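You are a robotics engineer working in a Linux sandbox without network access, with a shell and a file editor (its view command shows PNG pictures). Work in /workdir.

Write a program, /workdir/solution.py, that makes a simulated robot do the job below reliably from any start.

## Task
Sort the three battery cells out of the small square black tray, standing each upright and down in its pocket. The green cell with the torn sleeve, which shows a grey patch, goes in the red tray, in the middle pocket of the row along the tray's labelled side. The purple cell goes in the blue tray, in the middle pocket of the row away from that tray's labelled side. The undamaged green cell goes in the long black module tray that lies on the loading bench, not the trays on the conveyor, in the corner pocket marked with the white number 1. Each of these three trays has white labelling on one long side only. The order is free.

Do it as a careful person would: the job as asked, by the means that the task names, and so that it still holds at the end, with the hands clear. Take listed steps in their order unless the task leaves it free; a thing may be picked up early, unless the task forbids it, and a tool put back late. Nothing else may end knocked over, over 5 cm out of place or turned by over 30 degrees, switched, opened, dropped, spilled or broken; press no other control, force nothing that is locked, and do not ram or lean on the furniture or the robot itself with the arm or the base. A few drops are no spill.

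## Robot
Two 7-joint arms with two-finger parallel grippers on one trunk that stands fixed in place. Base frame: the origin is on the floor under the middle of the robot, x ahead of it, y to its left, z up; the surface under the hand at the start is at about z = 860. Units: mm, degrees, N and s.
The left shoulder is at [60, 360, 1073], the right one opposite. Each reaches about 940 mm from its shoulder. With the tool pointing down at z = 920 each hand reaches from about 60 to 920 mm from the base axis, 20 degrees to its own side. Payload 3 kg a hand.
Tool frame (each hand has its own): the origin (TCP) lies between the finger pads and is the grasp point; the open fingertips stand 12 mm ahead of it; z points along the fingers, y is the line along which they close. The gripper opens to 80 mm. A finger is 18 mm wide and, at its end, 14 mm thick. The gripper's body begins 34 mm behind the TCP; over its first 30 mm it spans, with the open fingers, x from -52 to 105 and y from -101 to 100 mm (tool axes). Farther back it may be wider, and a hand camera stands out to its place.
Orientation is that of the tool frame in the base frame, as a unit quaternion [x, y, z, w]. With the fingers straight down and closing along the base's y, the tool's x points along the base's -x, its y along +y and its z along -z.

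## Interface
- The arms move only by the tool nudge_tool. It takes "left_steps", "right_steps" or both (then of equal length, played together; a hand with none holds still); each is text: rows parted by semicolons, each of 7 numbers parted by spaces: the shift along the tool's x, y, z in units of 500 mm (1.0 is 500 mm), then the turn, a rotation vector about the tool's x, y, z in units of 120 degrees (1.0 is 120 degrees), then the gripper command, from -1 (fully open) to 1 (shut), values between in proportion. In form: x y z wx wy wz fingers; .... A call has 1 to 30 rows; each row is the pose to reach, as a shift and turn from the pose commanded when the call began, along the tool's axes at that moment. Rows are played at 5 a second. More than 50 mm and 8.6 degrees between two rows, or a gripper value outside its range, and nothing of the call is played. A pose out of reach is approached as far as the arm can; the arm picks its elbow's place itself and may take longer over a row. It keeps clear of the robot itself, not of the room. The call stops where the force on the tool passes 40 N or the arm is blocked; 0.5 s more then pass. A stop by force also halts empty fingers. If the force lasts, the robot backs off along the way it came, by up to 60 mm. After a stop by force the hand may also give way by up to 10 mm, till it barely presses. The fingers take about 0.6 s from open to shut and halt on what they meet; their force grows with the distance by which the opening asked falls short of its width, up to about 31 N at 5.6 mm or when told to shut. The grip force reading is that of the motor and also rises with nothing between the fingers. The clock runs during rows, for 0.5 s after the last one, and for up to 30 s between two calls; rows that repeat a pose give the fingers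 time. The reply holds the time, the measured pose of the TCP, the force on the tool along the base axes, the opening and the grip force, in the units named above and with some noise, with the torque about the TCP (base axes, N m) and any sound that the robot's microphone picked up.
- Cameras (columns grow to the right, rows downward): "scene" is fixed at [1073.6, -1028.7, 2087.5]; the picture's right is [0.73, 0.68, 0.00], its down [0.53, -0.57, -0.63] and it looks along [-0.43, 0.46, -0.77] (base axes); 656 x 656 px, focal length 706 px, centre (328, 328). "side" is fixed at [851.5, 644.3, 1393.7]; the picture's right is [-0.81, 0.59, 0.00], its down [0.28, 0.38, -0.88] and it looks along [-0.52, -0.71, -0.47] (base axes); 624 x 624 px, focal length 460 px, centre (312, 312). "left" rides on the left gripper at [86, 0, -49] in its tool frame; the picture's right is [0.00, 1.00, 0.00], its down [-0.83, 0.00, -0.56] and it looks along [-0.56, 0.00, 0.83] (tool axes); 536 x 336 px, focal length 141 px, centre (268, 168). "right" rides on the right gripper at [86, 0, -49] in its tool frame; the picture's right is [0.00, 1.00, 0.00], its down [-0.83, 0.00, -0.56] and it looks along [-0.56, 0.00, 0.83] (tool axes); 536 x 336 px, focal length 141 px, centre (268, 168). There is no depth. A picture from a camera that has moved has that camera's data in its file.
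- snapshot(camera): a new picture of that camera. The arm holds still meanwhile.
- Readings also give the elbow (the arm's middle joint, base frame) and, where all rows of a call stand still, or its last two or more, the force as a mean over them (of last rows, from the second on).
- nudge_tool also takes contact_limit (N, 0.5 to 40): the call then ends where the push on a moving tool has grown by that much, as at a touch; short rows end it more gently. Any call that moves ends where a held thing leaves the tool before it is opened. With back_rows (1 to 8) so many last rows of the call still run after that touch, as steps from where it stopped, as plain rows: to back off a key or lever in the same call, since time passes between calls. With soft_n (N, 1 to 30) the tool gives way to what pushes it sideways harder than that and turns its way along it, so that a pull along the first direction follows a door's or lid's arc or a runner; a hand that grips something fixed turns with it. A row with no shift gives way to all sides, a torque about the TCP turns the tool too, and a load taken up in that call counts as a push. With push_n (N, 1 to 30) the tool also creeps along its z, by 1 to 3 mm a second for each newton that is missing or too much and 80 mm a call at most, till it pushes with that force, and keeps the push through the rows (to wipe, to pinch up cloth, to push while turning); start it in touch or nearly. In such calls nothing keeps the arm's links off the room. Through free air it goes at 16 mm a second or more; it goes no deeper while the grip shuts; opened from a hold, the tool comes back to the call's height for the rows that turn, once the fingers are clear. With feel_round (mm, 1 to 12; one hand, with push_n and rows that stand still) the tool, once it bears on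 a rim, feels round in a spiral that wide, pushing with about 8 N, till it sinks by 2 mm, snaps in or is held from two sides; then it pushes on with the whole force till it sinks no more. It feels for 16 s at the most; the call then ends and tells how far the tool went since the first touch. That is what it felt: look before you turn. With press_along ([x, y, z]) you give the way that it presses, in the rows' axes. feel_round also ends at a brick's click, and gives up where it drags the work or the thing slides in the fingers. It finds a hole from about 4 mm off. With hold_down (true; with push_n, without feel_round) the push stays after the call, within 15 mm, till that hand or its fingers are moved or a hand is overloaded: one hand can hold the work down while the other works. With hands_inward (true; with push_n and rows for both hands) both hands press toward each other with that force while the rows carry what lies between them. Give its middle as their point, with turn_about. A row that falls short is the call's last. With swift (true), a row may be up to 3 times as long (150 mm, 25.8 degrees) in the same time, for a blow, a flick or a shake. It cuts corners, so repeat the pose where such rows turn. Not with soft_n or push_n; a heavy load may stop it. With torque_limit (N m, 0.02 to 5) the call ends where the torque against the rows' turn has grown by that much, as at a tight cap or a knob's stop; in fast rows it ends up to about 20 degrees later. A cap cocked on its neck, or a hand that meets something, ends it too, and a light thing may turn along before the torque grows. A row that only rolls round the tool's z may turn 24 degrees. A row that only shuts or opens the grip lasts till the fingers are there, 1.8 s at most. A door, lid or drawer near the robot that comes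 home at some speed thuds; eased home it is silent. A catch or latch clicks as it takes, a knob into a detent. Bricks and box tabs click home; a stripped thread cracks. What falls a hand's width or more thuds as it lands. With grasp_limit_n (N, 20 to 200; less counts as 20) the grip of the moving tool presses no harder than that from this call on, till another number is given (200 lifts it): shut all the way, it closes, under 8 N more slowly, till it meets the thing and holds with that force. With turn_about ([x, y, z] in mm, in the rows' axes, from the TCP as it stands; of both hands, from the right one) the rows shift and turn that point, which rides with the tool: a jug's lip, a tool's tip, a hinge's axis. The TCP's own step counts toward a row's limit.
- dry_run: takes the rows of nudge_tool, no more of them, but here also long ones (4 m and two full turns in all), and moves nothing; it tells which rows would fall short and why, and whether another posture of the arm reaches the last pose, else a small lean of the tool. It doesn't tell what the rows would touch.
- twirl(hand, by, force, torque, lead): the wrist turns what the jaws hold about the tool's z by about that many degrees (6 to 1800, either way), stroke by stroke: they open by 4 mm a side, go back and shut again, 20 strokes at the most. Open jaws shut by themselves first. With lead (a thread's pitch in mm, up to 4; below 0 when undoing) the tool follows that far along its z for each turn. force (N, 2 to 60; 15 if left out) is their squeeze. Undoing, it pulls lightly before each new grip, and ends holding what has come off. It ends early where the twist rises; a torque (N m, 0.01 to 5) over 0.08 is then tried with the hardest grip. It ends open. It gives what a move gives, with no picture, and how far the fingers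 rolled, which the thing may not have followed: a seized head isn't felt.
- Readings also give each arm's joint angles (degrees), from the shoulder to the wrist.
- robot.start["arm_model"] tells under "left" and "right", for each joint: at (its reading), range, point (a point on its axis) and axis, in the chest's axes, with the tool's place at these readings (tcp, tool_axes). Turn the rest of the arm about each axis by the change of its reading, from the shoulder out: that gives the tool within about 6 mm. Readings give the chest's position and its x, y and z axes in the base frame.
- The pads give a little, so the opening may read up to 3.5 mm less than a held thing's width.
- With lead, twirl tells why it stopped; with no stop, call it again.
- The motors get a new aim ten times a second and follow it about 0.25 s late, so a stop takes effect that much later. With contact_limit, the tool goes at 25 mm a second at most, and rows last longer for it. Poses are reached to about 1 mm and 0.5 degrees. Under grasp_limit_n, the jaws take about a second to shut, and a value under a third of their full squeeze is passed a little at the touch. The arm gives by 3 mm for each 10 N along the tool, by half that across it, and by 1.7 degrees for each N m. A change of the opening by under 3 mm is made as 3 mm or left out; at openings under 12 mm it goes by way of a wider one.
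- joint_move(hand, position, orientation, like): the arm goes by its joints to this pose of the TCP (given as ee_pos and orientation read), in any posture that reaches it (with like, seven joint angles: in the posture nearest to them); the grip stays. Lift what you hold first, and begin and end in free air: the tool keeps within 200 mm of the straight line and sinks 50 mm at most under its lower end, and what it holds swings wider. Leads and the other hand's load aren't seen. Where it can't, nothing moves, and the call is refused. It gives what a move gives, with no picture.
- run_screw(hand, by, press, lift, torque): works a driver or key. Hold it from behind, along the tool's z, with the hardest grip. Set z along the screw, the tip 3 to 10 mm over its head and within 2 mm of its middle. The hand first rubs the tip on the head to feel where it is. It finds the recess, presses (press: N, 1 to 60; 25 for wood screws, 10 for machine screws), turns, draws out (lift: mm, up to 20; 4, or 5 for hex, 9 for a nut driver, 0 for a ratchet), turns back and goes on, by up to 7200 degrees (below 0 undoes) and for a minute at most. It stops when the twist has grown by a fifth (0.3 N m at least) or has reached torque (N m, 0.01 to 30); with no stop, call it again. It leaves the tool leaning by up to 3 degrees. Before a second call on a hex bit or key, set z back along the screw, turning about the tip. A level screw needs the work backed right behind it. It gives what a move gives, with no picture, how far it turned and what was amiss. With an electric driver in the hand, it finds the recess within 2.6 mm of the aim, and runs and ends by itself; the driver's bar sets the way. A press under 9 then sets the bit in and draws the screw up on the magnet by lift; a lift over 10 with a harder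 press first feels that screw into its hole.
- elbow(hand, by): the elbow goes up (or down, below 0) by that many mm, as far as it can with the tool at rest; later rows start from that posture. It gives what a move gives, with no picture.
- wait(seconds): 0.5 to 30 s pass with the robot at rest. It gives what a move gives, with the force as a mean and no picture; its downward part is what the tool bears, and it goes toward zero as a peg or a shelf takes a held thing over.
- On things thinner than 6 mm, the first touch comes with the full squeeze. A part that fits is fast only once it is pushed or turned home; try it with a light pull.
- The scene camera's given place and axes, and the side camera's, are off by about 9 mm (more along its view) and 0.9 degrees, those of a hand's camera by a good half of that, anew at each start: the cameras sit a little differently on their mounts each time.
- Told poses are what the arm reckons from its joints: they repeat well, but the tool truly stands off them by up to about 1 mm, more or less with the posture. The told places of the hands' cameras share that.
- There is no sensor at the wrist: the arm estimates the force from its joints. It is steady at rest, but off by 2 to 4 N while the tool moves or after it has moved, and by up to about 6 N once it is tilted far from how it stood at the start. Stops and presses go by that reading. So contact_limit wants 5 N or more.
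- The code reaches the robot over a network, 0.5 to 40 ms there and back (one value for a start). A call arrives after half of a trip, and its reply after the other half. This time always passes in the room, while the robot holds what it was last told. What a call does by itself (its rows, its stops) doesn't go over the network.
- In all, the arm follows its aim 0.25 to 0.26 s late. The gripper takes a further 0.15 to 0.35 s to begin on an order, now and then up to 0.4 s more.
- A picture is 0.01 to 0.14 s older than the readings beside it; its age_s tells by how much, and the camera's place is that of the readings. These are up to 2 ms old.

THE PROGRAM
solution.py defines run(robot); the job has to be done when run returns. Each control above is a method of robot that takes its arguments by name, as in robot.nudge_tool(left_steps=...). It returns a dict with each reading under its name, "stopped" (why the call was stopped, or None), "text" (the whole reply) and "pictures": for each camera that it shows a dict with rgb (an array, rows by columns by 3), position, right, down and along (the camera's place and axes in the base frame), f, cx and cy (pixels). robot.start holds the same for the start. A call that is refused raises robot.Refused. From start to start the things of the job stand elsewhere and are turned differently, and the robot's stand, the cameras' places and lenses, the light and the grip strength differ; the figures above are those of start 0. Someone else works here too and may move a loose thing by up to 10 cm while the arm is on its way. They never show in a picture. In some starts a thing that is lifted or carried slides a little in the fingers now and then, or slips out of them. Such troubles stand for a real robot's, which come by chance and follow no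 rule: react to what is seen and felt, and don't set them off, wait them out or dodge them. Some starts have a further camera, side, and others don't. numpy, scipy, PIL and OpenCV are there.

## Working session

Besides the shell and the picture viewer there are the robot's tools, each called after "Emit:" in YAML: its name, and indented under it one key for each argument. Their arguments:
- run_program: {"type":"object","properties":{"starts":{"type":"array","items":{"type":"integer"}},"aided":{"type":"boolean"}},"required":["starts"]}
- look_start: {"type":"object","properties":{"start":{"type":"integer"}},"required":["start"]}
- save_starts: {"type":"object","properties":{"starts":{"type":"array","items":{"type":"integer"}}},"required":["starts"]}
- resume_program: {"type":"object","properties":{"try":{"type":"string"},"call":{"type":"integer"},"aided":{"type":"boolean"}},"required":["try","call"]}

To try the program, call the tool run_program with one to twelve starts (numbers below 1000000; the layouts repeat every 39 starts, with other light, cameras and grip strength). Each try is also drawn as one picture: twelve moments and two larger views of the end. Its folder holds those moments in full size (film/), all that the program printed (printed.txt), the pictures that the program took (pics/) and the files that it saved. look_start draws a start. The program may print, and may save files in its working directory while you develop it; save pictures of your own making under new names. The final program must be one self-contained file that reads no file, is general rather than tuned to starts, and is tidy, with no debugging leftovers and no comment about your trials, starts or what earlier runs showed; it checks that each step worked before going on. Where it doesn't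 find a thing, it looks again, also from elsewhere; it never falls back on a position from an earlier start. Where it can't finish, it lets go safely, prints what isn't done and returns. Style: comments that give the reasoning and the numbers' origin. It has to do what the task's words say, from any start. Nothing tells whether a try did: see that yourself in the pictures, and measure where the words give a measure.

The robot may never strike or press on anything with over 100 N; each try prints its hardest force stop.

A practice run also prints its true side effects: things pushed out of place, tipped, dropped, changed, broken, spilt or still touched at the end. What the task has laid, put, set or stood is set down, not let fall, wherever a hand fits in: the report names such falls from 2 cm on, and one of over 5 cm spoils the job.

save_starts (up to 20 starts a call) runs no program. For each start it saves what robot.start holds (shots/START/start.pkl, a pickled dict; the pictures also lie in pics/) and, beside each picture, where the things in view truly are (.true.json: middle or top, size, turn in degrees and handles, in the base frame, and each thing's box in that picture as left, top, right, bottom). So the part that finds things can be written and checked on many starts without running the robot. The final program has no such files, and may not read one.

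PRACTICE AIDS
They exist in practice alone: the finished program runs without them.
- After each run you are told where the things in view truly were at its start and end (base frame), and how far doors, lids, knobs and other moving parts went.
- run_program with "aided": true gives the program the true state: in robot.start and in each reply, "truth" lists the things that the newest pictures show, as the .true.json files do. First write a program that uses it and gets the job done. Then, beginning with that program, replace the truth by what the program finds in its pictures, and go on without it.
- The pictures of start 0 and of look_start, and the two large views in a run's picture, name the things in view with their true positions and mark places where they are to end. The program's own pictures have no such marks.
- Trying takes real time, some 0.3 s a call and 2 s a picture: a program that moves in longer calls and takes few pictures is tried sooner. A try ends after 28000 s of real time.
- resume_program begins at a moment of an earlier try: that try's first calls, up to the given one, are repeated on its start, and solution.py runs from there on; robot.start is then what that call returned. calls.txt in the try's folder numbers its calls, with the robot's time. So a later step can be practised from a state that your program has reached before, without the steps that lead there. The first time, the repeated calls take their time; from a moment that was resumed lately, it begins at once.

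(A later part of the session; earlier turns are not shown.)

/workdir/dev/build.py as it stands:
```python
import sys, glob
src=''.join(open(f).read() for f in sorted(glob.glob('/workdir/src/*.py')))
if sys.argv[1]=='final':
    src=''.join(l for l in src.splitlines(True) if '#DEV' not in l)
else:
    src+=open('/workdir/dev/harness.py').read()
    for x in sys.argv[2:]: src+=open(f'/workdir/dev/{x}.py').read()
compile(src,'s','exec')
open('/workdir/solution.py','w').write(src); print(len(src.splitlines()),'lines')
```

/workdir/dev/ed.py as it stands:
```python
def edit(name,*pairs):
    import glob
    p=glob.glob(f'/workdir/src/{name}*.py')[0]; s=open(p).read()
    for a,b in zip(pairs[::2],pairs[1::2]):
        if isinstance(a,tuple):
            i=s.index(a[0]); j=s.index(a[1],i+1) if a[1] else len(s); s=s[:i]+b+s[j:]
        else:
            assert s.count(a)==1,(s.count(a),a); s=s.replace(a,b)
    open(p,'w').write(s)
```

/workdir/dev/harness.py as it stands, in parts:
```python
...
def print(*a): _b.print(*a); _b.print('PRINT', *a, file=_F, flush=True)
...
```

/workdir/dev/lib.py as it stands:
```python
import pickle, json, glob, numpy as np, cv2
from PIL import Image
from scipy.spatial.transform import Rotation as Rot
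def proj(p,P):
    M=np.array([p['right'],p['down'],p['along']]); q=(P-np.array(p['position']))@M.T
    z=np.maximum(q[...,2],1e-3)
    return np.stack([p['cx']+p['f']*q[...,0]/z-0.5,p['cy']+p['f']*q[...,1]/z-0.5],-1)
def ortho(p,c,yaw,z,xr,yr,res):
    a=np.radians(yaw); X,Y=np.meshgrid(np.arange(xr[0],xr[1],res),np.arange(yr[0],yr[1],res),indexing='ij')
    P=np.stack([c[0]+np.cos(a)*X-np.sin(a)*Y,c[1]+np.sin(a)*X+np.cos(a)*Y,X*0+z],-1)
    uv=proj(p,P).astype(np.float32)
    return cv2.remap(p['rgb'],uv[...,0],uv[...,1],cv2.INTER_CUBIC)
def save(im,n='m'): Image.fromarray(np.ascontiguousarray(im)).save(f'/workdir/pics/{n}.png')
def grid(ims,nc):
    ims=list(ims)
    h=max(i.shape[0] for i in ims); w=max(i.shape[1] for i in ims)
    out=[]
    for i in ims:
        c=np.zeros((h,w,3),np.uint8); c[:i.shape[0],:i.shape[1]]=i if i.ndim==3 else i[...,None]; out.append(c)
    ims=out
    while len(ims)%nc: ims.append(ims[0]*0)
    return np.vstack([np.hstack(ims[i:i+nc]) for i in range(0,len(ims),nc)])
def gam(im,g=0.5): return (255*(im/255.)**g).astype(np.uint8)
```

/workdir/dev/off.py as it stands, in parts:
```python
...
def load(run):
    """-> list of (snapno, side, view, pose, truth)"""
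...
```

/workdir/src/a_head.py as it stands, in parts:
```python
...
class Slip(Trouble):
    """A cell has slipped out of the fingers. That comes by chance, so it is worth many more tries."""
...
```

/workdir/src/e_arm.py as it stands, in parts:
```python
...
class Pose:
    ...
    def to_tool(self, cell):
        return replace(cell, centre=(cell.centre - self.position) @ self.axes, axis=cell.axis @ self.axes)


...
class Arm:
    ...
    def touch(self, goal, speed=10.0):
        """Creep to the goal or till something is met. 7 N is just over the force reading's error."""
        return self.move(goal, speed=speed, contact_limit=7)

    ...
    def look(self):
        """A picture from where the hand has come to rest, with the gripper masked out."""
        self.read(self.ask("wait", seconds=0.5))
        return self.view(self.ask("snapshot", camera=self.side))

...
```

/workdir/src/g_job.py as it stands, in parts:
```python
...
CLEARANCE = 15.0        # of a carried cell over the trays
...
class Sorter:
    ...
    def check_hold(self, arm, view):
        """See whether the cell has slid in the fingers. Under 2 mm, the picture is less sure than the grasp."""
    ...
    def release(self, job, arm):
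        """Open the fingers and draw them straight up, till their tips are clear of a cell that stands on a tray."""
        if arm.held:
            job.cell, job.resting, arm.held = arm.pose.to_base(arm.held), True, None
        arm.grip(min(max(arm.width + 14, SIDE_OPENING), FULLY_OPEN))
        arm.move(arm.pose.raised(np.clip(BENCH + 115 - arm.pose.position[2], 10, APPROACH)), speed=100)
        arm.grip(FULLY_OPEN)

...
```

Emit:
run_program:
  starts: [1,3,4,15,18,20,22,23,24,27,28,29]
  aided: true

```text
start 1: the program ran to its end; ended at 256 s after 208 calls; force stops 0; side effects: none; picture: runs/017_start1/film.png
truly, at the start (base frame, mm): torn battery cell middle [384.0, 59.0, 898.0], turned -179.0 degrees; reject tray middle front pocket top [360.0, 248.0, 864.0], turned -71.0 degrees; purple battery cell middle [528.0, 58.0, 898.0], turned 178.0 degrees; sample tray middle back pocket top [578.0, 382.0, 864.0], turned 82.0 degrees; green battery cell middle [373.0, -65.0, 898.0], turned 180.0 degrees; module tray front left corner pocket top [412.0, -791.0, 866.0], turned -16.0 degrees; tester contact lid middle [817.0, 355.0, 1004.0], turned to 100.0 degrees (shut 0.0, open 100.0); sample tray middle [580.0, 400.0, 873.0], turned 82.0 degrees; spare tray middle [450.0, -3.0, 870.0], turned 180.0 degrees; tester power switch middle [724.0, 451.0, 912.0], turned to 0.0 degrees (shut 0.0, open 90.0); reject tray middle [354.0, 265.0, 873.0], turned -71.0 degrees; cell tester plug middle [967.0, 200.0, 955.0], turned -90.0 degrees; cell tester cord middle [919.0, 241.0, 875.0]; kitchen scale tare button middle [759.0, -395.0, 879.0], slid to -0.0 (shut 0.0, open 2.0)
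truly, at the end (base frame, mm): torn battery cell middle [361.0, 247.0, 896.0], turned -179.0 degrees; reject tray middle front pocket top [360.0, 247.0, 864.0], turned -71.0 degrees; purple battery cell middle [577.0, 382.0, 896.0], turned -167.0 degrees; sample tray middle back pocket top [577.0, 382.0, 864.0], turned 82.0 degrees; green battery cell middle [412.0, -792.0, 898.0], turned 180.0 degrees; module tray front left corner pocket top [412.0, -791.0, 866.0], turned -16.0 degrees; module tray middle [414.0, -547.0, 870.0], turned -16.0 degrees; sample tray middle [580.0, 400.0, 873.0], turned 82.0 degrees
truly, parts that move: tester contact lid turns from 0 (shut) to 100 (open) degrees: 100 at the start, 100 to 100 on the way, 100 at the end; tester power switch turns from 0 (shut) to 90 (open) degrees: 0 at the start, 0 to 0 on the way, 0 at the end; kitchen scale tare button slides from 0 (shut) to 2 (open) mm: -0 at the start, -0 to -0 on the way, -0 at the end; tester contact pin slides from 0 (shut) to 4 (open) mm: -0 at the start, -0 to -0 on the way, -0 at the end; charger mode switch turns from -60 (shut) to 60 (open) degrees: 0 at the start, 0 to 0 on the way, 0 at the end; charger lid turns from 0 (shut) to 100 (open) degrees: 100 at the start, 100 to 100 on the way, 100 at the end; charger start button slides from 0 (shut) to 4 (open) mm: -0 at the start, -0 to -0 on the way, -0 at the end; scan button slides from 0 (shut) to 4 (open) mm: -0 at the start, -0 to -0 on the way, -0 at the end
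The torn green cell stands in the red tray.
The purple cell stands in the blue tray.
The undamaged green cell stands in the module tray.

start 3: the program ran to its end; ended at 255 s after 208 calls; force stops 0; side effects: none; picture: runs/017_start3/film.png
truly, at the start (base frame, mm): torn battery cell middle [334.0, 104.0, 898.0], turned -179.0 degrees; reject tray middle front pocket top [352.0, 316.0, 864.0], turned 93.0 degrees; purple battery cell middle [478.0, 103.0, 898.0], turned 178.0 degrees; sample tray middle back pocket top [524.0, 437.0, 864.0], turned 145.0 degrees; green battery cell middle [323.0, -20.0, 898.0], turned 180.0 degrees; module tray front left corner pocket top [363.0, -614.0, 866.0], turned -16.0 degrees; reject tray middle [353.0, 298.0, 873.0], turned 93.0 degrees; sample tray middle [509.0, 448.0, 873.0], turned 145.0 degrees; kitchen scale tare button middle [709.0, -395.0, 879.0], slid to -0.0 (shut 0.0, open 2.0); tester power switch middle [674.0, 451.0, 912.0], turned to 0.0 degrees (shut 0.0, open 90.0); tester contact lid middle [767.0, 355.0, 1004.0], turned to 100.0 degrees (shut 0.0, open 100.0); kitchen scale middle [795.0, -340.0, 869.0], turned -90.0 degrees; spare tray middle [400.0, 42.0, 870.0], turned 180.0 degrees; module tray middle [362.0, -370.0, 870.0], turned -16.0 degrees; scan button middle [782.0, -468.0, 890.0], slid to -0.0 (shut 0.0, open 4.0); code reader middle [787.0, -468.0, 876.0], turned 180.0 degrees
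truly, at the end (base frame, mm): torn battery cell middle [352.0, 316.0, 896.0], turned -179.0 degrees; reject tray middle front pocket top [352.0, 316.0, 864.0], turned 93.0 degrees; purple battery cell middle [524.0, 437.0, 896.0], turned 178.0 degrees; sample tray middle back pocket top [524.0, 437.0, 864.0], turned 145.0 degrees; green battery cell middle [363.0, -614.0, 898.0], turned 179.0 degrees; module tray front left corner pocket top [363.0, -614.0, 866.0], turned -16.0 degrees; sample tray middle [509.0, 448.0, 873.0], turned 145.0 degrees; module tray middle [362.0, -370.0, 870.0], turned -16.0 degrees; tester power switch middle [674.0, 451.0, 912.0], turned to 0.0 degrees (shut 0.0, open 90.0); reject tray middle [353.0, 298.0, 873.0], turned 93.0 degrees
truly, parts that move: kitchen scale tare button slides from 0 (shut) to 2 (open) mm: -0 at the start, -0 to -0 on the way, -0 at the end; tester power switch turns from 0 (shut) to 90 (open) degrees: 0 at the start, 0 to 0 on the way, 0 at the end; tester contact lid turns from 0 (shut) to 100 (open) degrees: 100 at the start, 100 to 100 on the way, 100 at the end; scan button slides from 0 (shut) to 4 (open) mm: -0 at the start, -0 to -0 on the way, -0 at the end; tester contact pin slides from 0 (shut) to 4 (open) mm: -0 at the start, -0 to -0 on the way, -0 at the end; charger start button slides from 0 (shut) to 4 (open) mm: -0 at the start, -0 to -0 on the way, -0 at the end; charger mode switch turns from -60 (shut) to 60 (open) degrees: 0 at the start, 0 to 0 on the way, 0 at the end
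The torn green cell stands in the red tray.
The purple cell stands in the blue tray.
The undamaged green cell stands in the module tray.

start 4: the program ran to its end; ended at 248 s after 206 calls; force stops 0; side effects: none; picture: runs/017_start4/film.png
truly, at the start (base frame, mm): torn battery cell middle [353.0, 162.0, 898.0], turned -179.0 degrees; reject tray middle front pocket top [504.0, 424.0, 864.0], turned -111.0 degrees; purple battery cell middle [497.0, 161.0, 898.0], turned 178.0 degrees; sample tray middle back pocket top [662.0, 213.0, 864.0], turned 81.0 degrees; green battery cell middle [342.0, 38.0, 898.0], turned 180.0 degrees; module tray front left corner pocket top [385.0, -165.0, 866.0], turned -162.0 degrees; reject tray middle [510.0, 441.0, 873.0], turned -111.0 degrees; spare tray middle [419.0, 100.0, 870.0], turned 180.0 degrees; sample tray middle [665.0, 231.0, 873.0], turned 81.0 degrees
truly, at the end (base frame, mm): torn battery cell middle [505.0, 423.0, 896.0], turned -179.0 degrees; reject tray middle front pocket top [504.0, 424.0, 864.0], turned -111.0 degrees; purple battery cell middle [663.0, 212.0, 896.0], turned 178.0 degrees; sample tray middle back pocket top [663.0, 213.0, 864.0], turned 81.0 degrees; green battery cell middle [385.0, -165.0, 898.0], turned 179.0 degrees; module tray front left corner pocket top [385.0, -165.0, 866.0], turned -162.0 degrees; reject tray middle [511.0, 441.0, 873.0], turned -111.0 degrees; module tray middle [522.0, -367.0, 870.0], turned -162.0 degrees
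truly, parts that move: tester power switch turns from 0 (shut) to 90 (open) degrees: 0 at the start, 0 to 0 on the way, 0 at the end; tester contact lid turns from 0 (shut) to 100 (open) degrees: 100 at the start, 100 to 100 on the way, 100 at the end; scan button slides from 0 (shut) to 4 (open) mm: -0 at the start, -0 to -0 on the way, -0 at the end; kitchen scale tare button slides from 0 (shut) to 2 (open) mm: -0 at the start, -0 to -0 on the way, -0 at the end
The torn green cell stands in the red tray.
The purple cell stands in the blue tray.
The undamaged green cell stands in the module tray.

start 15: the program ran to its end; ended at 244 s after 207 calls; force stops 0; side effects: none; picture: runs/017_start15/film.png
truly, at the start (base frame, mm): torn battery cell middle [434.0, 89.0, 898.0], turned -179.0 degrees; reject tray middle front pocket top [436.0, 341.0, 864.0], turned 57.0 degrees; purple battery cell middle [578.0, 88.0, 898.0], turned 178.0 degrees; sample tray middle back pocket top [815.0, 217.0, 864.0], turned -161.0 degrees; green battery cell middle [423.0, -35.0, 898.0], turned 180.0 degrees; module tray front left corner pocket top [438.0, -227.0, 866.0], turned -168.0 degrees; reject tray middle [426.0, 326.0, 873.0], turned 57.0 degrees; tester contact pin middle [856.0, 355.0, 1026.0], slid to -0.0 (shut 0.0, open 4.0); tester power switch middle [774.0, 451.0, 912.0], turned to 0.0 degrees (shut 0.0, open 90.0); spare tray middle [500.0, 27.0, 870.0], turned 180.0 degrees; tester contact lid middle [867.0, 355.0, 1004.0], turned to 100.0 degrees (shut 0.0, open 100.0); sample tray middle [798.0, 212.0, 873.0], turned -161.0 degrees
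truly, at the end (base frame, mm): torn battery cell middle [436.0, 340.0, 896.0], turned -179.0 degrees; reject tray middle front pocket top [436.0, 341.0, 864.0], turned 57.0 degrees; purple battery cell middle [815.0, 218.0, 896.0], turned -91.0 degrees; sample tray middle back pocket top [815.0, 217.0, 864.0], turned -161.0 degrees; green battery cell middle [438.0, -228.0, 898.0], turned 180.0 degrees; module tray front left corner pocket top [438.0, -227.0, 866.0], turned -168.0 degrees; module tray middle [553.0, -442.0, 870.0], turned -168.0 degrees; reject tray middle [426.0, 326.0, 873.0], turned 57.0 degrees
truly, parts that move: tester contact pin slides from 0 (shut) to 4 (open) mm: -0 at the start, -0 to -0 on the way, -0 at the end; tester power switch turns from 0 (shut) to 90 (open) degrees: 0 at the start, 0 to 0 on the way, 0 at the end; tester contact lid turns from 0 (shut) to 100 (open) degrees: 100 at the start, 100 to 100 on the way, 100 at the end; kitchen scale tare button slides from 0 (shut) to 2 (open) mm: -0 at the start, -0 to -0 on the way, -0 at the end; scan button slides from 0 (shut) to 4 (open) mm: -0 at the start, -0 to -0 on the way, -0 at the end
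The torn green cell stands in the red tray.
The purple cell stands in the blue tray.
The undamaged green cell stands in the module tray.

start 18: the program ran to its end; ended at 257 s after 209 calls; force stops 0; side effects: none; picture: runs/017_start18/film.png
truly, at the start (base frame, mm): torn battery cell middle [433.0, 12.0, 898.0], turned -179.0 degrees; reject tray middle front pocket top [382.0, 413.0, 864.0], turned 113.0 degrees; purple battery cell middle [578.0, 11.0, 898.0], turned 178.0 degrees; sample tray middle back pocket top [755.0, 78.0, 864.0], turned 20.0 degrees; green battery cell middle [423.0, -112.0, 898.0], turned 180.0 degrees; module tray front left corner pocket top [444.0, -772.0, 866.0], turned -18.0 degrees; kitchen scale tare button middle [809.0, -345.0, 879.0], slid to -0.0 (shut 0.0, open 2.0); sample tray middle [772.0, 84.0, 873.0], turned 20.0 degrees; module tray middle [454.0, -528.0, 870.0], turned -18.0 degrees; tester contact lid middle [867.0, 405.0, 1004.0], turned to 100.0 degrees (shut 0.0, open 100.0); spare tray middle [500.0, -50.0, 870.0], turned 180.0 degrees; reject tray middle [389.0, 397.0, 873.0], turned 113.0 degrees; kitchen scale middle [895.0, -290.0, 869.0], turned -90.0 degrees; tester power switch middle [774.0, 501.0, 912.0], turned to 0.0 degrees (shut 0.0, open 90.0); scan button middle [882.0, -560.0, 890.0], slid to -0.0 (shut 0.0, open 4.0)
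truly, at the end (base frame, mm): torn battery cell middle [382.0, 413.0, 896.0], turned -179.0 degrees; reject tray middle front pocket top [382.0, 413.0, 864.0], turned 113.0 degrees; purple battery cell middle [756.0, 78.0, 896.0], turned 178.0 degrees; sample tray middle back pocket top [755.0, 78.0, 864.0], turned 20.0 degrees; green battery cell middle [444.0, -771.0, 898.0], turned -172.0 degrees; module tray front left corner pocket top [444.0, -772.0, 866.0], turned -18.0 degrees; module tray middle [454.0, -528.0, 870.0], turned -18.0 degrees; reject tray middle [389.0, 397.0, 873.0], turned 113.0 degrees
truly, parts that move: kitchen scale tare button slides from 0 (shut) to 2 (open) mm: -0 at the start, -0 to -0 on the way, -0 at the end; tester contact lid turns from 0 (shut) to 100 (open) degrees: 100 at the start, 100 to 100 on the way, 100 at the end; tester power switch turns from 0 (shut) to 90 (open) degrees: 0 at the start, 0 to 0 on the way, 0 at the end; scan button slides from 0 (shut) to 4 (open) mm: -0 at the start, -0 to -0 on the way, -0 at the end; charger start button slides from 0 (shut) to 4 (open) mm: -0 at the start, -0 to -0 on the way, -0 at the end; charger mode switch turns from -60 (shut) to 60 (open) degrees: 0 at the start, 0 to 0 on the way, 0 at the end; charger lid turns from 0 (shut) to 100 (open) degrees: 100 at the start, 100 to 100 on the way, 100 at the end
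The torn green cell stands in the red tray.
The purple cell stands in the blue tray.
The undamaged green cell stands in the module tray.

start 20: the program ran to its end; ended at 245 s after 207 calls; force stops 0; side effects: none; picture: runs/017_start20/film.png
truly, at the start (base frame, mm): torn battery cell middle [434.0, 69.0, 898.0], turned -179.0 degrees; reject tray middle front pocket top [420.0, 269.0, 864.0], turned -64.0 degrees; purple battery cell middle [578.0, 68.0, 898.0], turned 178.0 degrees; sample tray middle back pocket top [535.0, 464.0, 864.0], turned 19.0 degrees; green battery cell middle [423.0, -55.0, 898.0], turned 180.0 degrees; module tray front left corner pocket top [373.0, -161.0, 866.0], turned 174.0 degrees; spare tray middle [500.0, 7.0, 870.0], turned 180.0 degrees; reject tray middle [412.0, 285.0, 873.0], turned -64.0 degrees; sample tray middle [552.0, 470.0, 873.0], turned 19.0 degrees; kitchen scale middle [895.0, -240.0, 869.0], turned -90.0 degrees
truly, at the end (base frame, mm): torn battery cell middle [420.0, 268.0, 896.0], turned -179.0 degrees; reject tray middle front pocket top [420.0, 268.0, 864.0], turned -63.0 degrees; purple battery cell middle [536.0, 464.0, 896.0], turned 178.0 degrees; sample tray middle back pocket top [535.0, 464.0, 864.0], turned 19.0 degrees; green battery cell middle [373.0, -161.0, 898.0], turned 175.0 degrees; module tray front left corner pocket top [373.0, -161.0, 866.0], turned 174.0 degrees; sample tray middle [552.0, 470.0, 873.0], turned 19.0 degrees; module tray middle [414.0, -401.0, 870.0], turned 174.0 degrees
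truly, parts that move: tester power switch turns from 0 (shut) to 90 (open) degrees: 0 at the start, 0 to 0 on the way, 0 at the end; tester contact lid turns from 0 (shut) to 100 (open) degrees: 100 at the start, 100 to 100 on the way, 100 at the end; kitchen scale tare button slides from 0 (shut) to 2 (open) mm: -0 at the start, -0 to -0 on the way, -0 at the end
The torn green cell stands in the red tray.
The purple cell stands in the blue tray.
The undamaged green cell stands in the module tray.

start 22: the program ran to its end; ended at 246 s after 206 calls; force stops 0; side effects: none; picture: runs/017_start22/film.png
truly, at the start (base frame, mm): torn battery cell middle [333.0, 150.0, 898.0], turned -179.0 degrees; reject tray middle front pocket top [388.0, 348.0, 864.0], turned 9.0 degrees; purple battery cell middle [478.0, 150.0, 898.0], turned 178.0 degrees; sample tray middle back pocket top [634.0, 125.0, 864.0], turned 109.0 degrees; green battery cell middle [323.0, 26.0, 898.0], turned 180.0 degrees; module tray front left corner pocket top [473.0, -90.0, 866.0], turned -180.0 degrees; reject tray middle [370.0, 345.0, 873.0], turned 9.0 degrees; tester contact lid middle [767.0, 455.0, 1004.0], turned to 100.0 degrees (shut 0.0, open 100.0); tester power switch middle [674.0, 551.0, 912.0], turned to 0.0 degrees (shut 0.0, open 90.0); sample tray middle [628.0, 142.0, 873.0], turned 109.0 degrees; kitchen scale tare button middle [709.0, -295.0, 879.0], slid to -0.0 (shut 0.0, open 2.0); kitchen scale middle [795.0, -240.0, 869.0], turned -90.0 degrees; spare tray middle [400.0, 88.0, 870.0], turned 180.0 degrees; module tray middle [541.0, -324.0, 870.0], turned -180.0 degrees
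truly, at the end (base frame, mm): torn battery cell middle [386.0, 346.0, 896.0], turned -179.0 degrees; reject tray middle front pocket top [386.0, 347.0, 864.0], turned 9.0 degrees; purple battery cell middle [634.0, 125.0, 896.0], turned 180.0 degrees; sample tray middle back pocket top [634.0, 125.0, 864.0], turned 109.0 degrees; green battery cell middle [473.0, -90.0, 898.0], turned 180.0 degrees; module tray front left corner pocket top [473.0, -90.0, 866.0], turned -180.0 degrees; tester power switch middle [674.0, 551.0, 912.0], turned to 0.0 degrees (shut 0.0, open 90.0); charger start button middle [655.0, -766.0, 904.0], slid to -0.0 (shut 0.0, open 4.0); reject tray middle [369.0, 344.0, 873.0], turned 9.0 degrees; tester contact lid middle [767.0, 455.0, 1004.0], turned to 100.0 degrees (shut 0.0, open 100.0); charger mode switch middle [712.0, -779.0, 912.0], turned to 0.0 degrees (shut -60.0, open 60.0)
truly, parts that move: tester contact lid turns from 0 (shut) to 100 (open) degrees: 100 at the start, 100 to 100 on the way, 100 at the end; tester power switch turns from 0 (shut) to 90 (open) degrees: 0 at the start, 0 to 0 on the way, 0 at the end; kitchen scale tare button slides from 0 (shut) to 2 (open) mm: -0 at the start, -0 to -0 on the way, -0 at the end; charger start button slides from 0 (shut) to 4 (open) mm: -0 at the start, -0 to -0 on the way, -0 at the end; charger mode switch turns from -60 (shut) to 60 (open) degrees: 0 at the start, 0 to 0 on the way, 0 at the end; scan button slides from 0 (shut) to 4 (open) mm: -0 at the start, -0 to -0 on the way, -0 at the end; charger lid turns from 0 (shut) to 100 (open) degrees: 100 at the start, 100 to 100 on the way, 100 at the end
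The torn green cell stands in the red tray.
The purple cell stands in the blue tray.
The undamaged green cell stands in the module tray.

start 23: the program ran to its end; ended at 359 s after 311 calls; force stops 0; side effects: none; picture: runs/017_start23/film.png
truly, at the start (base frame, mm): torn battery cell middle [429.0, 62.0, 898.0], turned -179.0 degrees; reject tray middle front pocket top [546.0, 379.0, 864.0], turned 10.0 degrees; purple battery cell middle [573.0, 61.0, 898.0], turned 178.0 degrees; sample tray middle back pocket top [726.0, 94.0, 864.0], turned -3.0 degrees; green battery cell middle [418.0, -62.0, 898.0], turned 180.0 degrees; module tray front left corner pocket top [595.0, -639.0, 866.0], turned 3.0 degrees; module tray middle [517.0, -408.0, 870.0], turned 3.0 degrees; tester contact lid middle [817.0, 405.0, 1004.0], turned to 100.0 degrees (shut 0.0, open 100.0); reject tray middle [528.0, 376.0, 873.0], turned 10.0 degrees; spare tray middle [495.0, 0.0, 870.0], turned 180.0 degrees; kitchen scale tare button middle [759.0, -345.0, 879.0], slid to -0.0 (shut 0.0, open 2.0); sample tray middle [744.0, 93.0, 873.0], turned -3.0 degrees; tester power switch middle [724.0, 501.0, 912.0], turned to 0.0 degrees (shut 0.0, open 90.0); kitchen scale middle [845.0, -290.0, 869.0], turned -90.0 degrees
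truly, at the end (base frame, mm): torn battery cell middle [547.0, 380.0, 896.0], turned -178.0 degrees; reject tray middle front pocket top [546.0, 379.0, 864.0], turned 10.0 degrees; purple battery cell middle [726.0, 93.0, 896.0], turned 176.0 degrees; sample tray middle back pocket top [727.0, 92.0, 864.0], turned -2.0 degrees; green battery cell middle [595.0, -639.0, 898.0], turned 179.0 degrees; module tray front left corner pocket top [595.0, -639.0, 866.0], turned 3.0 degrees; module tray middle [517.0, -408.0, 870.0], turned 3.0 degrees; reject tray middle [528.0, 376.0, 873.0], turned 10.0 degrees; tester power switch middle [724.0, 501.0, 912.0], turned to 0.0 degrees (shut 0.0, open 90.0)
truly, parts that move: tester contact lid turns from 0 (shut) to 100 (open) degrees: 100 at the start, 100 to 100 on the way, 100 at the end; kitchen scale tare button slides from 0 (shut) to 2 (open) mm: -0 at the start, -0 to -0 on the way, -0 at the end; tester power switch turns from 0 (shut) to 90 (open) degrees: 0 at the start, 0 to 0 on the way, 0 at the end; scan button slides from 0 (shut) to 4 (open) mm: -0 at the start, -0 to -0 on the way, -0 at the end; charger start button slides from 0 (shut) to 4 (open) mm: -0 at the start, -0 to -0 on the way, -0 at the end; charger mode switch turns from -60 (shut) to 60 (open) degrees: 0 at the start, 0 to 0 on the way, 0 at the end; charger lid turns from 0 (shut) to 100 (open) degrees: 100 at the start, 100 to 100 on the way, 100 at the end
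torn green cell: the cell has left the fingers; looking again
torn green cell: the cell has left the fingers; looking again
torn green cell: the cell has left the fingers; looking again
The torn green cell stands in the red tray.
The purple cell stands in the blue tray.
The undamaged green cell stands in the module tray.

start 24: the program ran to its end; ended at 394 s after 293 calls; force stops 0; side effects: none; picture: runs/017_start24/film.png
truly, at the start (base frame, mm): torn battery cell middle [583.0, 50.0, 898.0], turned -179.0 degrees; reject tray middle front pocket top [546.0, 377.0, 864.0], turned 26.0 degrees; purple battery cell middle [728.0, 50.0, 898.0], turned 178.0 degrees; sample tray middle back pocket top [553.0, 186.0, 864.0], turned 125.0 degrees; green battery cell middle [573.0, -74.0, 898.0], turned 180.0 degrees; module tray front left corner pocket top [519.0, -396.0, 866.0], turned 177.0 degrees; sample tray middle [543.0, 201.0, 873.0], turned 125.0 degrees; reject tray middle [530.0, 369.0, 873.0], turned 26.0 degrees; spare tray middle [650.0, -12.0, 870.0], turned 180.0 degrees
truly, at the end (base frame, mm): torn battery cell middle [546.0, 377.0, 896.0], turned -177.0 degrees; reject tray middle front pocket top [546.0, 377.0, 864.0], turned 26.0 degrees; purple battery cell middle [570.0, 183.0, 896.0], turned -127.0 degrees; sample tray middle back pocket top [570.0, 184.0, 864.0], turned 127.0 degrees; green battery cell middle [519.0, -396.0, 898.0], turned -180.0 degrees; module tray front left corner pocket top [519.0, -396.0, 866.0], turned 177.0 degrees; module tray middle [575.0, -634.0, 870.0], turned 177.0 degrees; reject tray middle [530.0, 369.0, 873.0], turned 26.0 degrees
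truly, parts that move: tester power switch turns from 0 (shut) to 90 (open) degrees: 0 at the start, 0 to 0 on the way, 0 at the end; tester contact lid turns from 0 (shut) to 100 (open) degrees: 100 at the start, 100 to 100 on the way, 100 at the end; kitchen scale tare button slides from 0 (shut) to 2 (open) mm: -0 at the start, -0 to -0 on the way, -0 at the end; scan button slides from 0 (shut) to 4 (open) mm: -0 at the start, -0 to -0 on the way, -0 at the end
torn green cell: the cell has left the fingers; looking again
The torn green cell stands in the red tray.
purple cell: the cell does not go into its pocket; looking again
The purple cell stands in the blue tray.
The undamaged green cell stands in the module tray.

start 27: the program ran to its end; ended at 558 s after 474 calls; force stops 0; side effects: none; picture: runs/017_start27/film.png
truly, at the start (base frame, mm): torn battery cell middle [364.0, 112.0, 898.0], turned -179.0 degrees; reject tray middle front pocket top [321.0, 538.0, 864.0], turned 74.0 degrees; purple battery cell middle [508.0, 111.0, 898.0], turned 178.0 degrees; sample tray middle back pocket top [497.0, 503.0, 864.0], turned -72.0 degrees; green battery cell middle [353.0, -12.0, 898.0], turned 180.0 degrees; module tray front left corner pocket top [621.0, -659.0, 866.0], turned 34.0 degrees; tester contact lid middle [767.0, 455.0, 1004.0], turned to 100.0 degrees (shut 0.0, open 100.0); sample tray middle [502.0, 486.0, 873.0], turned -72.0 degrees; tester power switch middle [674.0, 551.0, 912.0], turned to 0.0 degrees (shut 0.0, open 90.0); reject tray middle [316.0, 521.0, 873.0], turned 74.0 degrees; kitchen scale tare button middle [709.0, -295.0, 879.0], slid to -0.0 (shut 0.0, open 2.0); kitchen scale middle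 [795.0, -240.0, 869.0], turned -90.0 degrees; spare tray middle [430.0, 50.0, 870.0], turned 180.0 degrees; cell tester plug middle [917.0, 300.0, 955.0], turned -90.0 degrees; cell tester cord middle [869.0, 341.0, 875.0]
truly, at the end (base frame, mm): torn battery cell middle [321.0, 539.0, 896.0], turned 152.0 degrees; reject tray middle front pocket top [321.0, 538.0, 864.0], turned 74.0 degrees; purple battery cell middle [496.0, 503.0, 896.0], turned 178.0 degrees; sample tray middle back pocket top [497.0, 503.0, 864.0], turned -72.0 degrees; green battery cell middle [621.0, -659.0, 898.0], turned 75.0 degrees; module tray front left corner pocket top [621.0, -659.0, 866.0], turned 34.0 degrees; reject tray middle [316.0, 521.0, 873.0], turned 74.0 degrees; module tray middle [435.0, -501.0, 870.0], turned 34.0 degrees; sample tray middle [502.0, 486.0, 873.0], turned -72.0 degrees; tester power switch middle [674.0, 551.0, 912.0], turned to 0.0 degrees (shut 0.0, open 90.0); charger start button middle [655.0, -766.0, 904.0], slid to -0.0 (shut 0.0, open 4.0); charger mode switch middle [712.0, -779.0, 912.0], turned to 0.0 degrees (shut -60.0, open 60.0); tester contact lid middle [767.0, 455.0, 1004.0], turned to 100.0 degrees (shut 0.0, open 100.0)
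truly, parts that move: tester contact lid turns from 0 (shut) to 100 (open) degrees: 100 at the start, 100 to 100 on the way, 100 at the end; tester power switch turns from 0 (shut) to 90 (open) degrees: 0 at the start, 0 to 0 on the way, 0 at the end; kitchen scale tare button slides from 0 (shut) to 2 (open) mm: -0 at the start, -0 to -0 on the way, -0 at the end; charger start button slides from 0 (shut) to 4 (open) mm: -0 at the start, -0 to -0 on the way, -0 at the end; charger mode switch turns from -60 (shut) to 60 (open) degrees: 0 at the start, 0 to 0 on the way, 0 at the end; charger lid turns from 0 (shut) to 100 (open) degrees: 100 at the start, 100 to 100 on the way, 100 at the end; scan button slides from 0 (shut) to 4 (open) mm: -0 at the start, -0 to -0 on the way, -0 at the end
torn green cell: the cell has left the fingers; looking again
torn green cell: the cell has left the fingers; looking again
torn green cell: the cell has left the fingers; looking again
torn green cell: the cell has left the fingers; looking again
The torn green cell stands in the red tray.
purple cell: the cell has left the fingers; looking again
The purple cell stands in the blue tray.
The undamaged green cell stands in the module tray.

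start 28: the program ran to its end; ended at 253 s after 208 calls; force stops 0; side effects: none; picture: runs/017_start28/film.png
truly, at the start (base frame, mm): torn battery cell middle [369.0, -38.0, 898.0], turned -179.0 degrees; reject tray middle front pocket top [373.0, 326.0, 864.0], turned -121.0 degrees; purple battery cell middle [514.0, -38.0, 898.0], turned 178.0 degrees; sample tray middle back pocket top [671.0, 21.0, 864.0], turned 30.0 degrees; green battery cell middle [359.0, -162.0, 898.0], turned 180.0 degrees; module tray front left corner pocket top [583.0, -824.0, 866.0], turned 15.0 degrees; tester contact lid middle [767.0, 305.0, 1004.0], turned to 100.0 degrees (shut 0.0, open 100.0); sample tray middle [687.0, 30.0, 873.0], turned 30.0 degrees; cell tester plug middle [917.0, 150.0, 955.0], turned -90.0 degrees; tester power switch middle [674.0, 401.0, 912.0], turned to 0.0 degrees (shut 0.0, open 90.0); cell tester cord middle [869.0, 192.0, 875.0]; spare tray middle [436.0, -100.0, 870.0], turned 180.0 degrees; reject tray middle [382.0, 341.0, 873.0], turned -121.0 degrees; module tray middle [457.0, -615.0, 870.0], turned 15.0 degrees; kitchen scale tare button middle [709.0, -445.0, 879.0], slid to -0.0 (shut 0.0, open 2.0)
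truly, at the end (base frame, mm): torn battery cell middle [373.0, 325.0, 896.0], turned -179.0 degrees; reject tray middle front pocket top [373.0, 325.0, 864.0], turned -121.0 degrees; purple battery cell middle [672.0, 21.0, 896.0], turned 180.0 degrees; sample tray middle back pocket top [672.0, 21.0, 864.0], turned 30.0 degrees; green battery cell middle [583.0, -824.0, 898.0], turned 90.0 degrees; module tray front left corner pocket top [583.0, -824.0, 866.0], turned 15.0 degrees; module tray middle [457.0, -615.0, 870.0], turned 15.0 degrees; reject tray middle [382.0, 341.0, 873.0], turned -121.0 degrees; tester power switch middle [674.0, 401.0, 912.0], turned to 0.0 degrees (shut 0.0, open 90.0)
truly, parts that move: tester contact lid turns from 0 (shut) to 100 (open) degrees: 100 at the start, 100 to 100 on the way, 100 at the end; tester power switch turns from 0 (shut) to 90 (open) degrees: 0 at the start, 0 to 0 on the way, 0 at the end; kitchen scale tare button slides from 0 (shut) to 2 (open) mm: -0 at the start, -0 to -0 on the way, -0 at the end; scan button slides from 0 (shut) to 4 (open) mm: -0 at the start, -0 to -0 on the way, -0 at the end; charger start button slides from 0 (shut) to 4 (open) mm: -0 at the start, -0 to -0 on the way, -0 at the end; charger mode switch turns from -60 (shut) to 60 (open) degrees: 0 at the start, 0 to 0 on the way, 0 at the end; charger lid turns from 0 (shut) to 100 (open) degrees: 100 at the start, 100 to 100 on the way, 100 at the end
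The torn green cell stands in the red tray.
The purple cell stands in the blue tray.
The undamaged green cell stands in the module tray.

start 29: the program ran to its end; ended at 412 s after 339 calls; force stops 0; side effects: none; picture: runs/017_start29/film.png
truly, at the start (base frame, mm): torn battery cell middle [318.0, 162.0, 898.0], turned -179.0 degrees; reject tray middle front pocket top [330.0, 477.0, 864.0], turned -32.0 degrees; purple battery cell middle [463.0, 162.0, 898.0], turned 178.0 degrees; sample tray middle back pocket top [466.0, 368.0, 864.0], turned -3.0 degrees; green battery cell middle [308.0, 38.0, 898.0], turned 180.0 degrees; module tray front left corner pocket top [403.0, -118.0, 866.0], turned 162.0 degrees; sample tray middle [484.0, 367.0, 873.0], turned -3.0 degrees; reject tray middle [315.0, 486.0, 873.0], turned -32.0 degrees; spare tray middle [385.0, 100.0, 870.0], turned 180.0 degrees; tester power switch middle [724.0, 601.0, 912.0], turned to 0.0 degrees (shut 0.0, open 90.0); tester contact lid middle [817.0, 505.0, 1004.0], turned to 100.0 degrees (shut 0.0, open 100.0)
truly, at the end (base frame, mm): torn battery cell middle [331.0, 478.0, 896.0], turned -165.0 degrees; reject tray middle front pocket top [331.0, 477.0, 864.0], turned -32.0 degrees; purple battery cell middle [466.0, 369.0, 896.0], turned -163.0 degrees; sample tray middle back pocket top [466.0, 368.0, 864.0], turned -3.0 degrees; green battery cell middle [402.0, -118.0, 898.0], turned 180.0 degrees; module tray front left corner pocket top [403.0, -118.0, 866.0], turned 162.0 degrees; reject tray middle [316.0, 487.0, 873.0], turned -32.0 degrees; module tray middle [393.0, -362.0, 870.0], turned 162.0 degrees; sample tray middle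 [484.0, 367.0, 873.0], turned -3.0 degrees; tester power switch middle [724.0, 601.0, 912.0], turned to 0.0 degrees (shut 0.0, open 90.0)
truly, parts that move: tester power switch turns from 0 (shut) to 90 (open) degrees: 0 at the start, 0 to 0 on the way, 0 at the end; tester contact lid turns from 0 (shut) to 100 (open) degrees: 100 at the start, 100 to 100 on the way, 100 at the end; kitchen scale tare button slides from 0 (shut) to 2 (open) mm: -0 at the start, -0 to -0 on the way, -0 at the end; scan button slides from 0 (shut) to 4 (open) mm: -0 at the start, -0 to -0 on the way, -0 at the end; charger start button slides from 0 (shut) to 4 (open) mm: -0 at the start, -0 to -0 on the way, -0 at the end
The torn green cell stands in the red tray.
purple cell: the cell has left the fingers; looking again
purple cell: the cell has left the fingers; looking again
The purple cell stands in the blue tray.
The undamaged green cell stands in the module tray.
```

```bash
cd /workdir; sed -n '/PRINT The torn/,/PRINT The purple/p' runs/017_start24/dbg.txt | grep "TRUE purple\|TRUE sample tray mid\|PRINT\|option [gsp]\|hold\|touch\|held\|dry\|feel\|contact" | cut -c1-150 | head -48; for d in runs/01[67]_*; do echo -n "${d##*start}: "; grep "  touch" $d/dbg.txt | awk '{printf "%.0f ",$2}'; echo -n " | "; done
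```

```text
PRINT The torn green cell stands in the red tray.
    option grasp the cell 0.6 left [728.29  51.15 910.  ] 0 0
124 L 10 t 144.1 [727.9, 51.4, 915.8] F [-0.6, 0.4, 0.3] w 43.7 0.0 ['contact_limit'] 
125 L 3 t 145.2 [728.4, 50.3, 909.8] F [-0.5, 1.0, -0.1] w 43.7 0.1 ['contact_limit'] 
    TRUE purple battery cell [728.0, 50.0, 900.0] -178.0 1
    held fit 0.41 0.72
    hold [ 0.28  0.   43.8 ] [-0.06 -0.98 69.35] 0.4
    option set the cell in 0.6 left [554.29 187.37 933.35] -6 0
    TRUE purple battery cell [553.0, 186.0, 930.0] -178.0 1
    held fit 0.62 1.0
    hold [-0.06 -0.98 69.35] [ 1.98 -0.75 70.21] -1.3
    TRUE purple battery cell [554.0, 186.0, 922.0] -178.0 1
135 L 15 t 157.7 [554.1, 186.4, 957.5] F [-0.3, -0.1, 0.5] w 17.0 32.5 ['contact_limit'] stopped in row 5 (left hand): the force on the tool changed b
    TRUE purple battery cell [554.0, 186.0, 918.0] -178.0 1
    touch 23.266393477802012
136 L 12 t 174.8 [557.6, 188.6, 956.4] F [-2.1, 3.2, 7.6] w 17.0 32.5 ['push_n', 'feel_round', 'press_along'] 
    TRUE purple battery cell [558.0, 186.0, 918.0] -178.0 5
    TRUE sample tray middle back pocket [555.0, 186.0, 864.0]
    TRUE purple battery cell [559.0, 186.0, 918.0] -178.0 5
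    held fit 0.65 0.8
    hold [ 1.98 -0.75 70.21] [-0.47 -2.13 69.65] 0.6
    TRUE purple battery cell [558.0, 186.0, 929.0] -178.0 5
    option set the cell in 0.7 left [554.4  187.43 933.67] -7 1
    TRUE purple battery cell [554.0, 185.0, 933.0] -178.0 4
    held fit 0.57 1.0
    hold [-0.47 -2.13 69.65] [-0.4  -3.23 69.6 ] 0.5
    TRUE purple battery cell [556.0, 187.0, 921.0] -178.0 3
145 L 15 t 181.3 [557.1, 187.9, 956.6] F [-0.1, 0.8, -0.3] w 17.0 32.3 ['contact_limit'] stopped in row 5 (left hand): the force on the tool changed b
    TRUE purple battery cell [556.0, 186.0, 918.0] -178.0 4
    touch 22.946145904269997
146 L 12 t 198.3 [558.2, 184.8, 956.1] F [1.5, 4.0, 6.8] w 17.0 32.1 ['push_n', 'feel_round', 'press_along'] 
    TRUE purple battery cell [560.0, 182.0, 918.0] -179.0 6
    TRUE sample tray middle back pocket [561.0, 185.0, 864.0]
    TRUE purple battery cell [560.0, 182.0, 918.0] -179.0 7
    held fit 0.91 0.8
    hold [-0.47 -2.13 69.65] [-3.66 -1.91 69.83] 3.2
    TRUE purple battery cell [559.0, 181.0, 929.0] -180.0 7
    TRUE sample tray middle back pocket [560.0, 184.0, 864.0]
    option set the cell in 0.8 left [556.02 187.31 933.94] -8 3
    TRUE purple battery cell [556.0, 187.0, 933.0] -180.0 4
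    held fit 0.6 1.0
    hold [-3.66 -1.91 69.83] [-5.54 -1.96 69.68] 4.7
    option set the cell in 0.8 left [560.45 185.1  933.94] -8 3
    TRUE purple battery cell [561.0, 183.0, 933.0] -180.0 4
    held fit 0.57 1.0
    hold [-3.66 -1.91 69.83] [-5.69 -1.98 69.77] 4.8
    TRUE purple battery cell [559.0, 184.0, 921.0] -180.0 3
159 L 15 t 206.6 [560.3, 185.2, 956.5] F [0.6, 0.2, 0.7] w 17.0 32.5 ['contact_limit'] stopped in row 4 (left hand): the force on the tool changed by 
0: 22 -0 13  | 13: -0 22 -0  | 16: 22 -0 0  | 21: 22 -0 0  | 25: 22 -0 0  | 8: -0 -0 14  | 1: -0 0 0  | 15: -0 -0 -0  | 18: -0 0 15  | 20: 0 -0 21  | 22: 22 -0 -0  | 23: -1 2 -0  | 24: 23 23 22 22 0 0  | 27: 0 0 -0  | 28: 0 -0 -1  | 29: 22 0 -0  | 3: -0 0 -0  | 4: 0 -0 -0  | 
```

```bash
cd /workdir/dev; cat > al.py <<'E'
from lib import *
import sys
np.set_printoptions(precision=2,suppress=True,linewidth=200)
P={'torn battery cell':'reject tray middle front pocket','purple battery cell':'sample tray middle back pocket','green battery cell':'module tray front left corner pocket'}
R={k:[] for k in P}
for d in sorted(glob.glob('/workdir/runs/'+sys.argv[1])):
    log=pickle.load(open(d+'/log.pkl','rb')); T={}; seen=set()
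    for i,(n,kw,r) in enumerate(log):
        if n=='nudge_tool' and 'contact_limit' in kw:
            sd='left' if 'left_steps' in kw else 'right'; pr=log[i-1][2]
            if sd+'_ee_pos' in pr and pr[sd+'_grip_width']<20:
                p=np.array(pr[sd+'_ee_pos']); A=Rot.from_quat(pr[sd+'_orientation']).as_matrix()
                for c,k in P.items():
                    if k in T and np.linalg.norm(p[:2]-T[k]['top'][:2])<20 and c not in seen:
                        seen.add(c)
                        e=np.r_[np.array(T[c]['centre'][:2])-T[k]['top'][:2],0]@A
                        feel='feel_round' in log[i+1][1]
                        drift=((np.array(r[sd+'_ee_pos'])-p)*[1,1,0])@A
                        mv=((np.array(log[i+1][2][sd+'_ee_pos'])-r[sd+'_ee_pos'])*[1,1,0])@A if feel else np.zeros(3)
                        R[c].append([*e[:2],*drift[:2],feel])
                        if feel: print(d[-10:],c[:5],e[:2],'drift',drift[:2],'feel moved',mv[:2],'t',round(log[i+1][2]['clock']-r['clock'],1))
        for t in r.get('truth',[]): T[t['name']]=t
for c in R: a=np.array(R[c],float); print(c,len(a),a.mean(0),a.std(0))
E
python3 al.py '01[4567]_*'
```

```text
14_start11 torn  [0. 0.] drift [-0.77  0.79] feel moved [ 0.35 -0.5 ] t 18.5
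14_start35 green [-1.39 -0.24] drift [ 0.57 -1.62] feel moved [-0.74  1.38] t 3.7
15_start16 torn  [-1.39 -0.25] drift [ 0.49 -0.34] feel moved [-0.32  2.17] t 4.5
15_start19 green [ 1.41 -0.03] drift [-0.06  0.35] feel moved [0.15 0.28] t 18.0
15_start26 torn  [-0.41  0.91] drift [-0.98 -0.46] feel moved [0.81 0.83] t 4.0
15_start26 green [0. 0.] drift [-0.49 -0.11] feel moved [-0.19 -0.23] t 6.8
016_start0 torn  [-0.76 -0.65] drift [-0.05  0.22] feel moved [0.96 0.42] t 18.7
016_start0 green [0. 0.] drift [-0.17 -0.14] feel moved [-1.14  0.92] t 3.8
16_start13 purpl [ 0.81 -0.58] drift [-0.21  0.4 ] feel moved [-0.28  0.81] t 18.5
16_start16 torn  [-1.96 -1.08] drift [-0.11 -0.16] feel moved [ 3.98 -0.57] t 6.3
16_start21 torn  [-1.73  0.8 ] drift [-0.05  0.13] feel moved [0.46 0.88] t 4.6
16_start25 torn  [0. 0.] drift [-0.28  0.14] feel moved [1.17 1.5 ] t 4.4
016_start8 green [0. 0.] drift [-0.17 -0.56] feel moved [-1.25  0.49] t 18.1
17_start18 green [ 0.57 -0.82] drift [0.27 0.31] feel moved [-0.68  0.99] t 3.7
17_start20 green [0. 0.] drift [-0.42  0.03] feel moved [1.64 0.08] t 6.3
17_start22 torn  [-0.79  0.61] drift [-1.2  -0.08] feel moved [ 1.93 -2.9 ] t 5.9
17_start24 purpl [-0.91  0.42] drift [-0.04 -0.09] feel moved [-2.24  3.47] t 17.1
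17_start29 torn  [-0.79  0.6 ] drift [-0.65  0.12] feel moved [1.32 0.62] t 4.5
torn battery cell 27 [-0.56  0.2  -0.38 -0.    0.33] [0.67 0.57 0.47 0.5  0.47]
purple battery cell 28 [-0.03  0.27 -0.19 -0.    0.07] [0.87 0.75 0.73 0.7  0.26]
green battery cell 26 [ 0.29  0.12 -0.32 -0.21  0.27] [0.62 0.56 0.45 0.55 0.44]
```

```bash
cd /workdir/dev && python3 - <<'E'
from ed import edit
edit('g_',
'''        self.check_hold(arm, arm.look())
        return arm
''','''        self.check_hold(arm, arm.look())
        if np.linalg.norm(arm.held.centre - pose.to_tool(cell).centre) > CLEARANCE:
            # It has not come clear and hangs by its very end, so it is put back and taken anew.
            arm.touch(pose)
            self.release(job, arm)
            raise Slip("the cell has slid in the fingers")
        return arm
''','for leeway in (4, 8, 8, 8):     #','for leeway in (4, 8, 8):        #')
E
cd ..; python3 dev/build.py dev
```

```text
1540 lines
```

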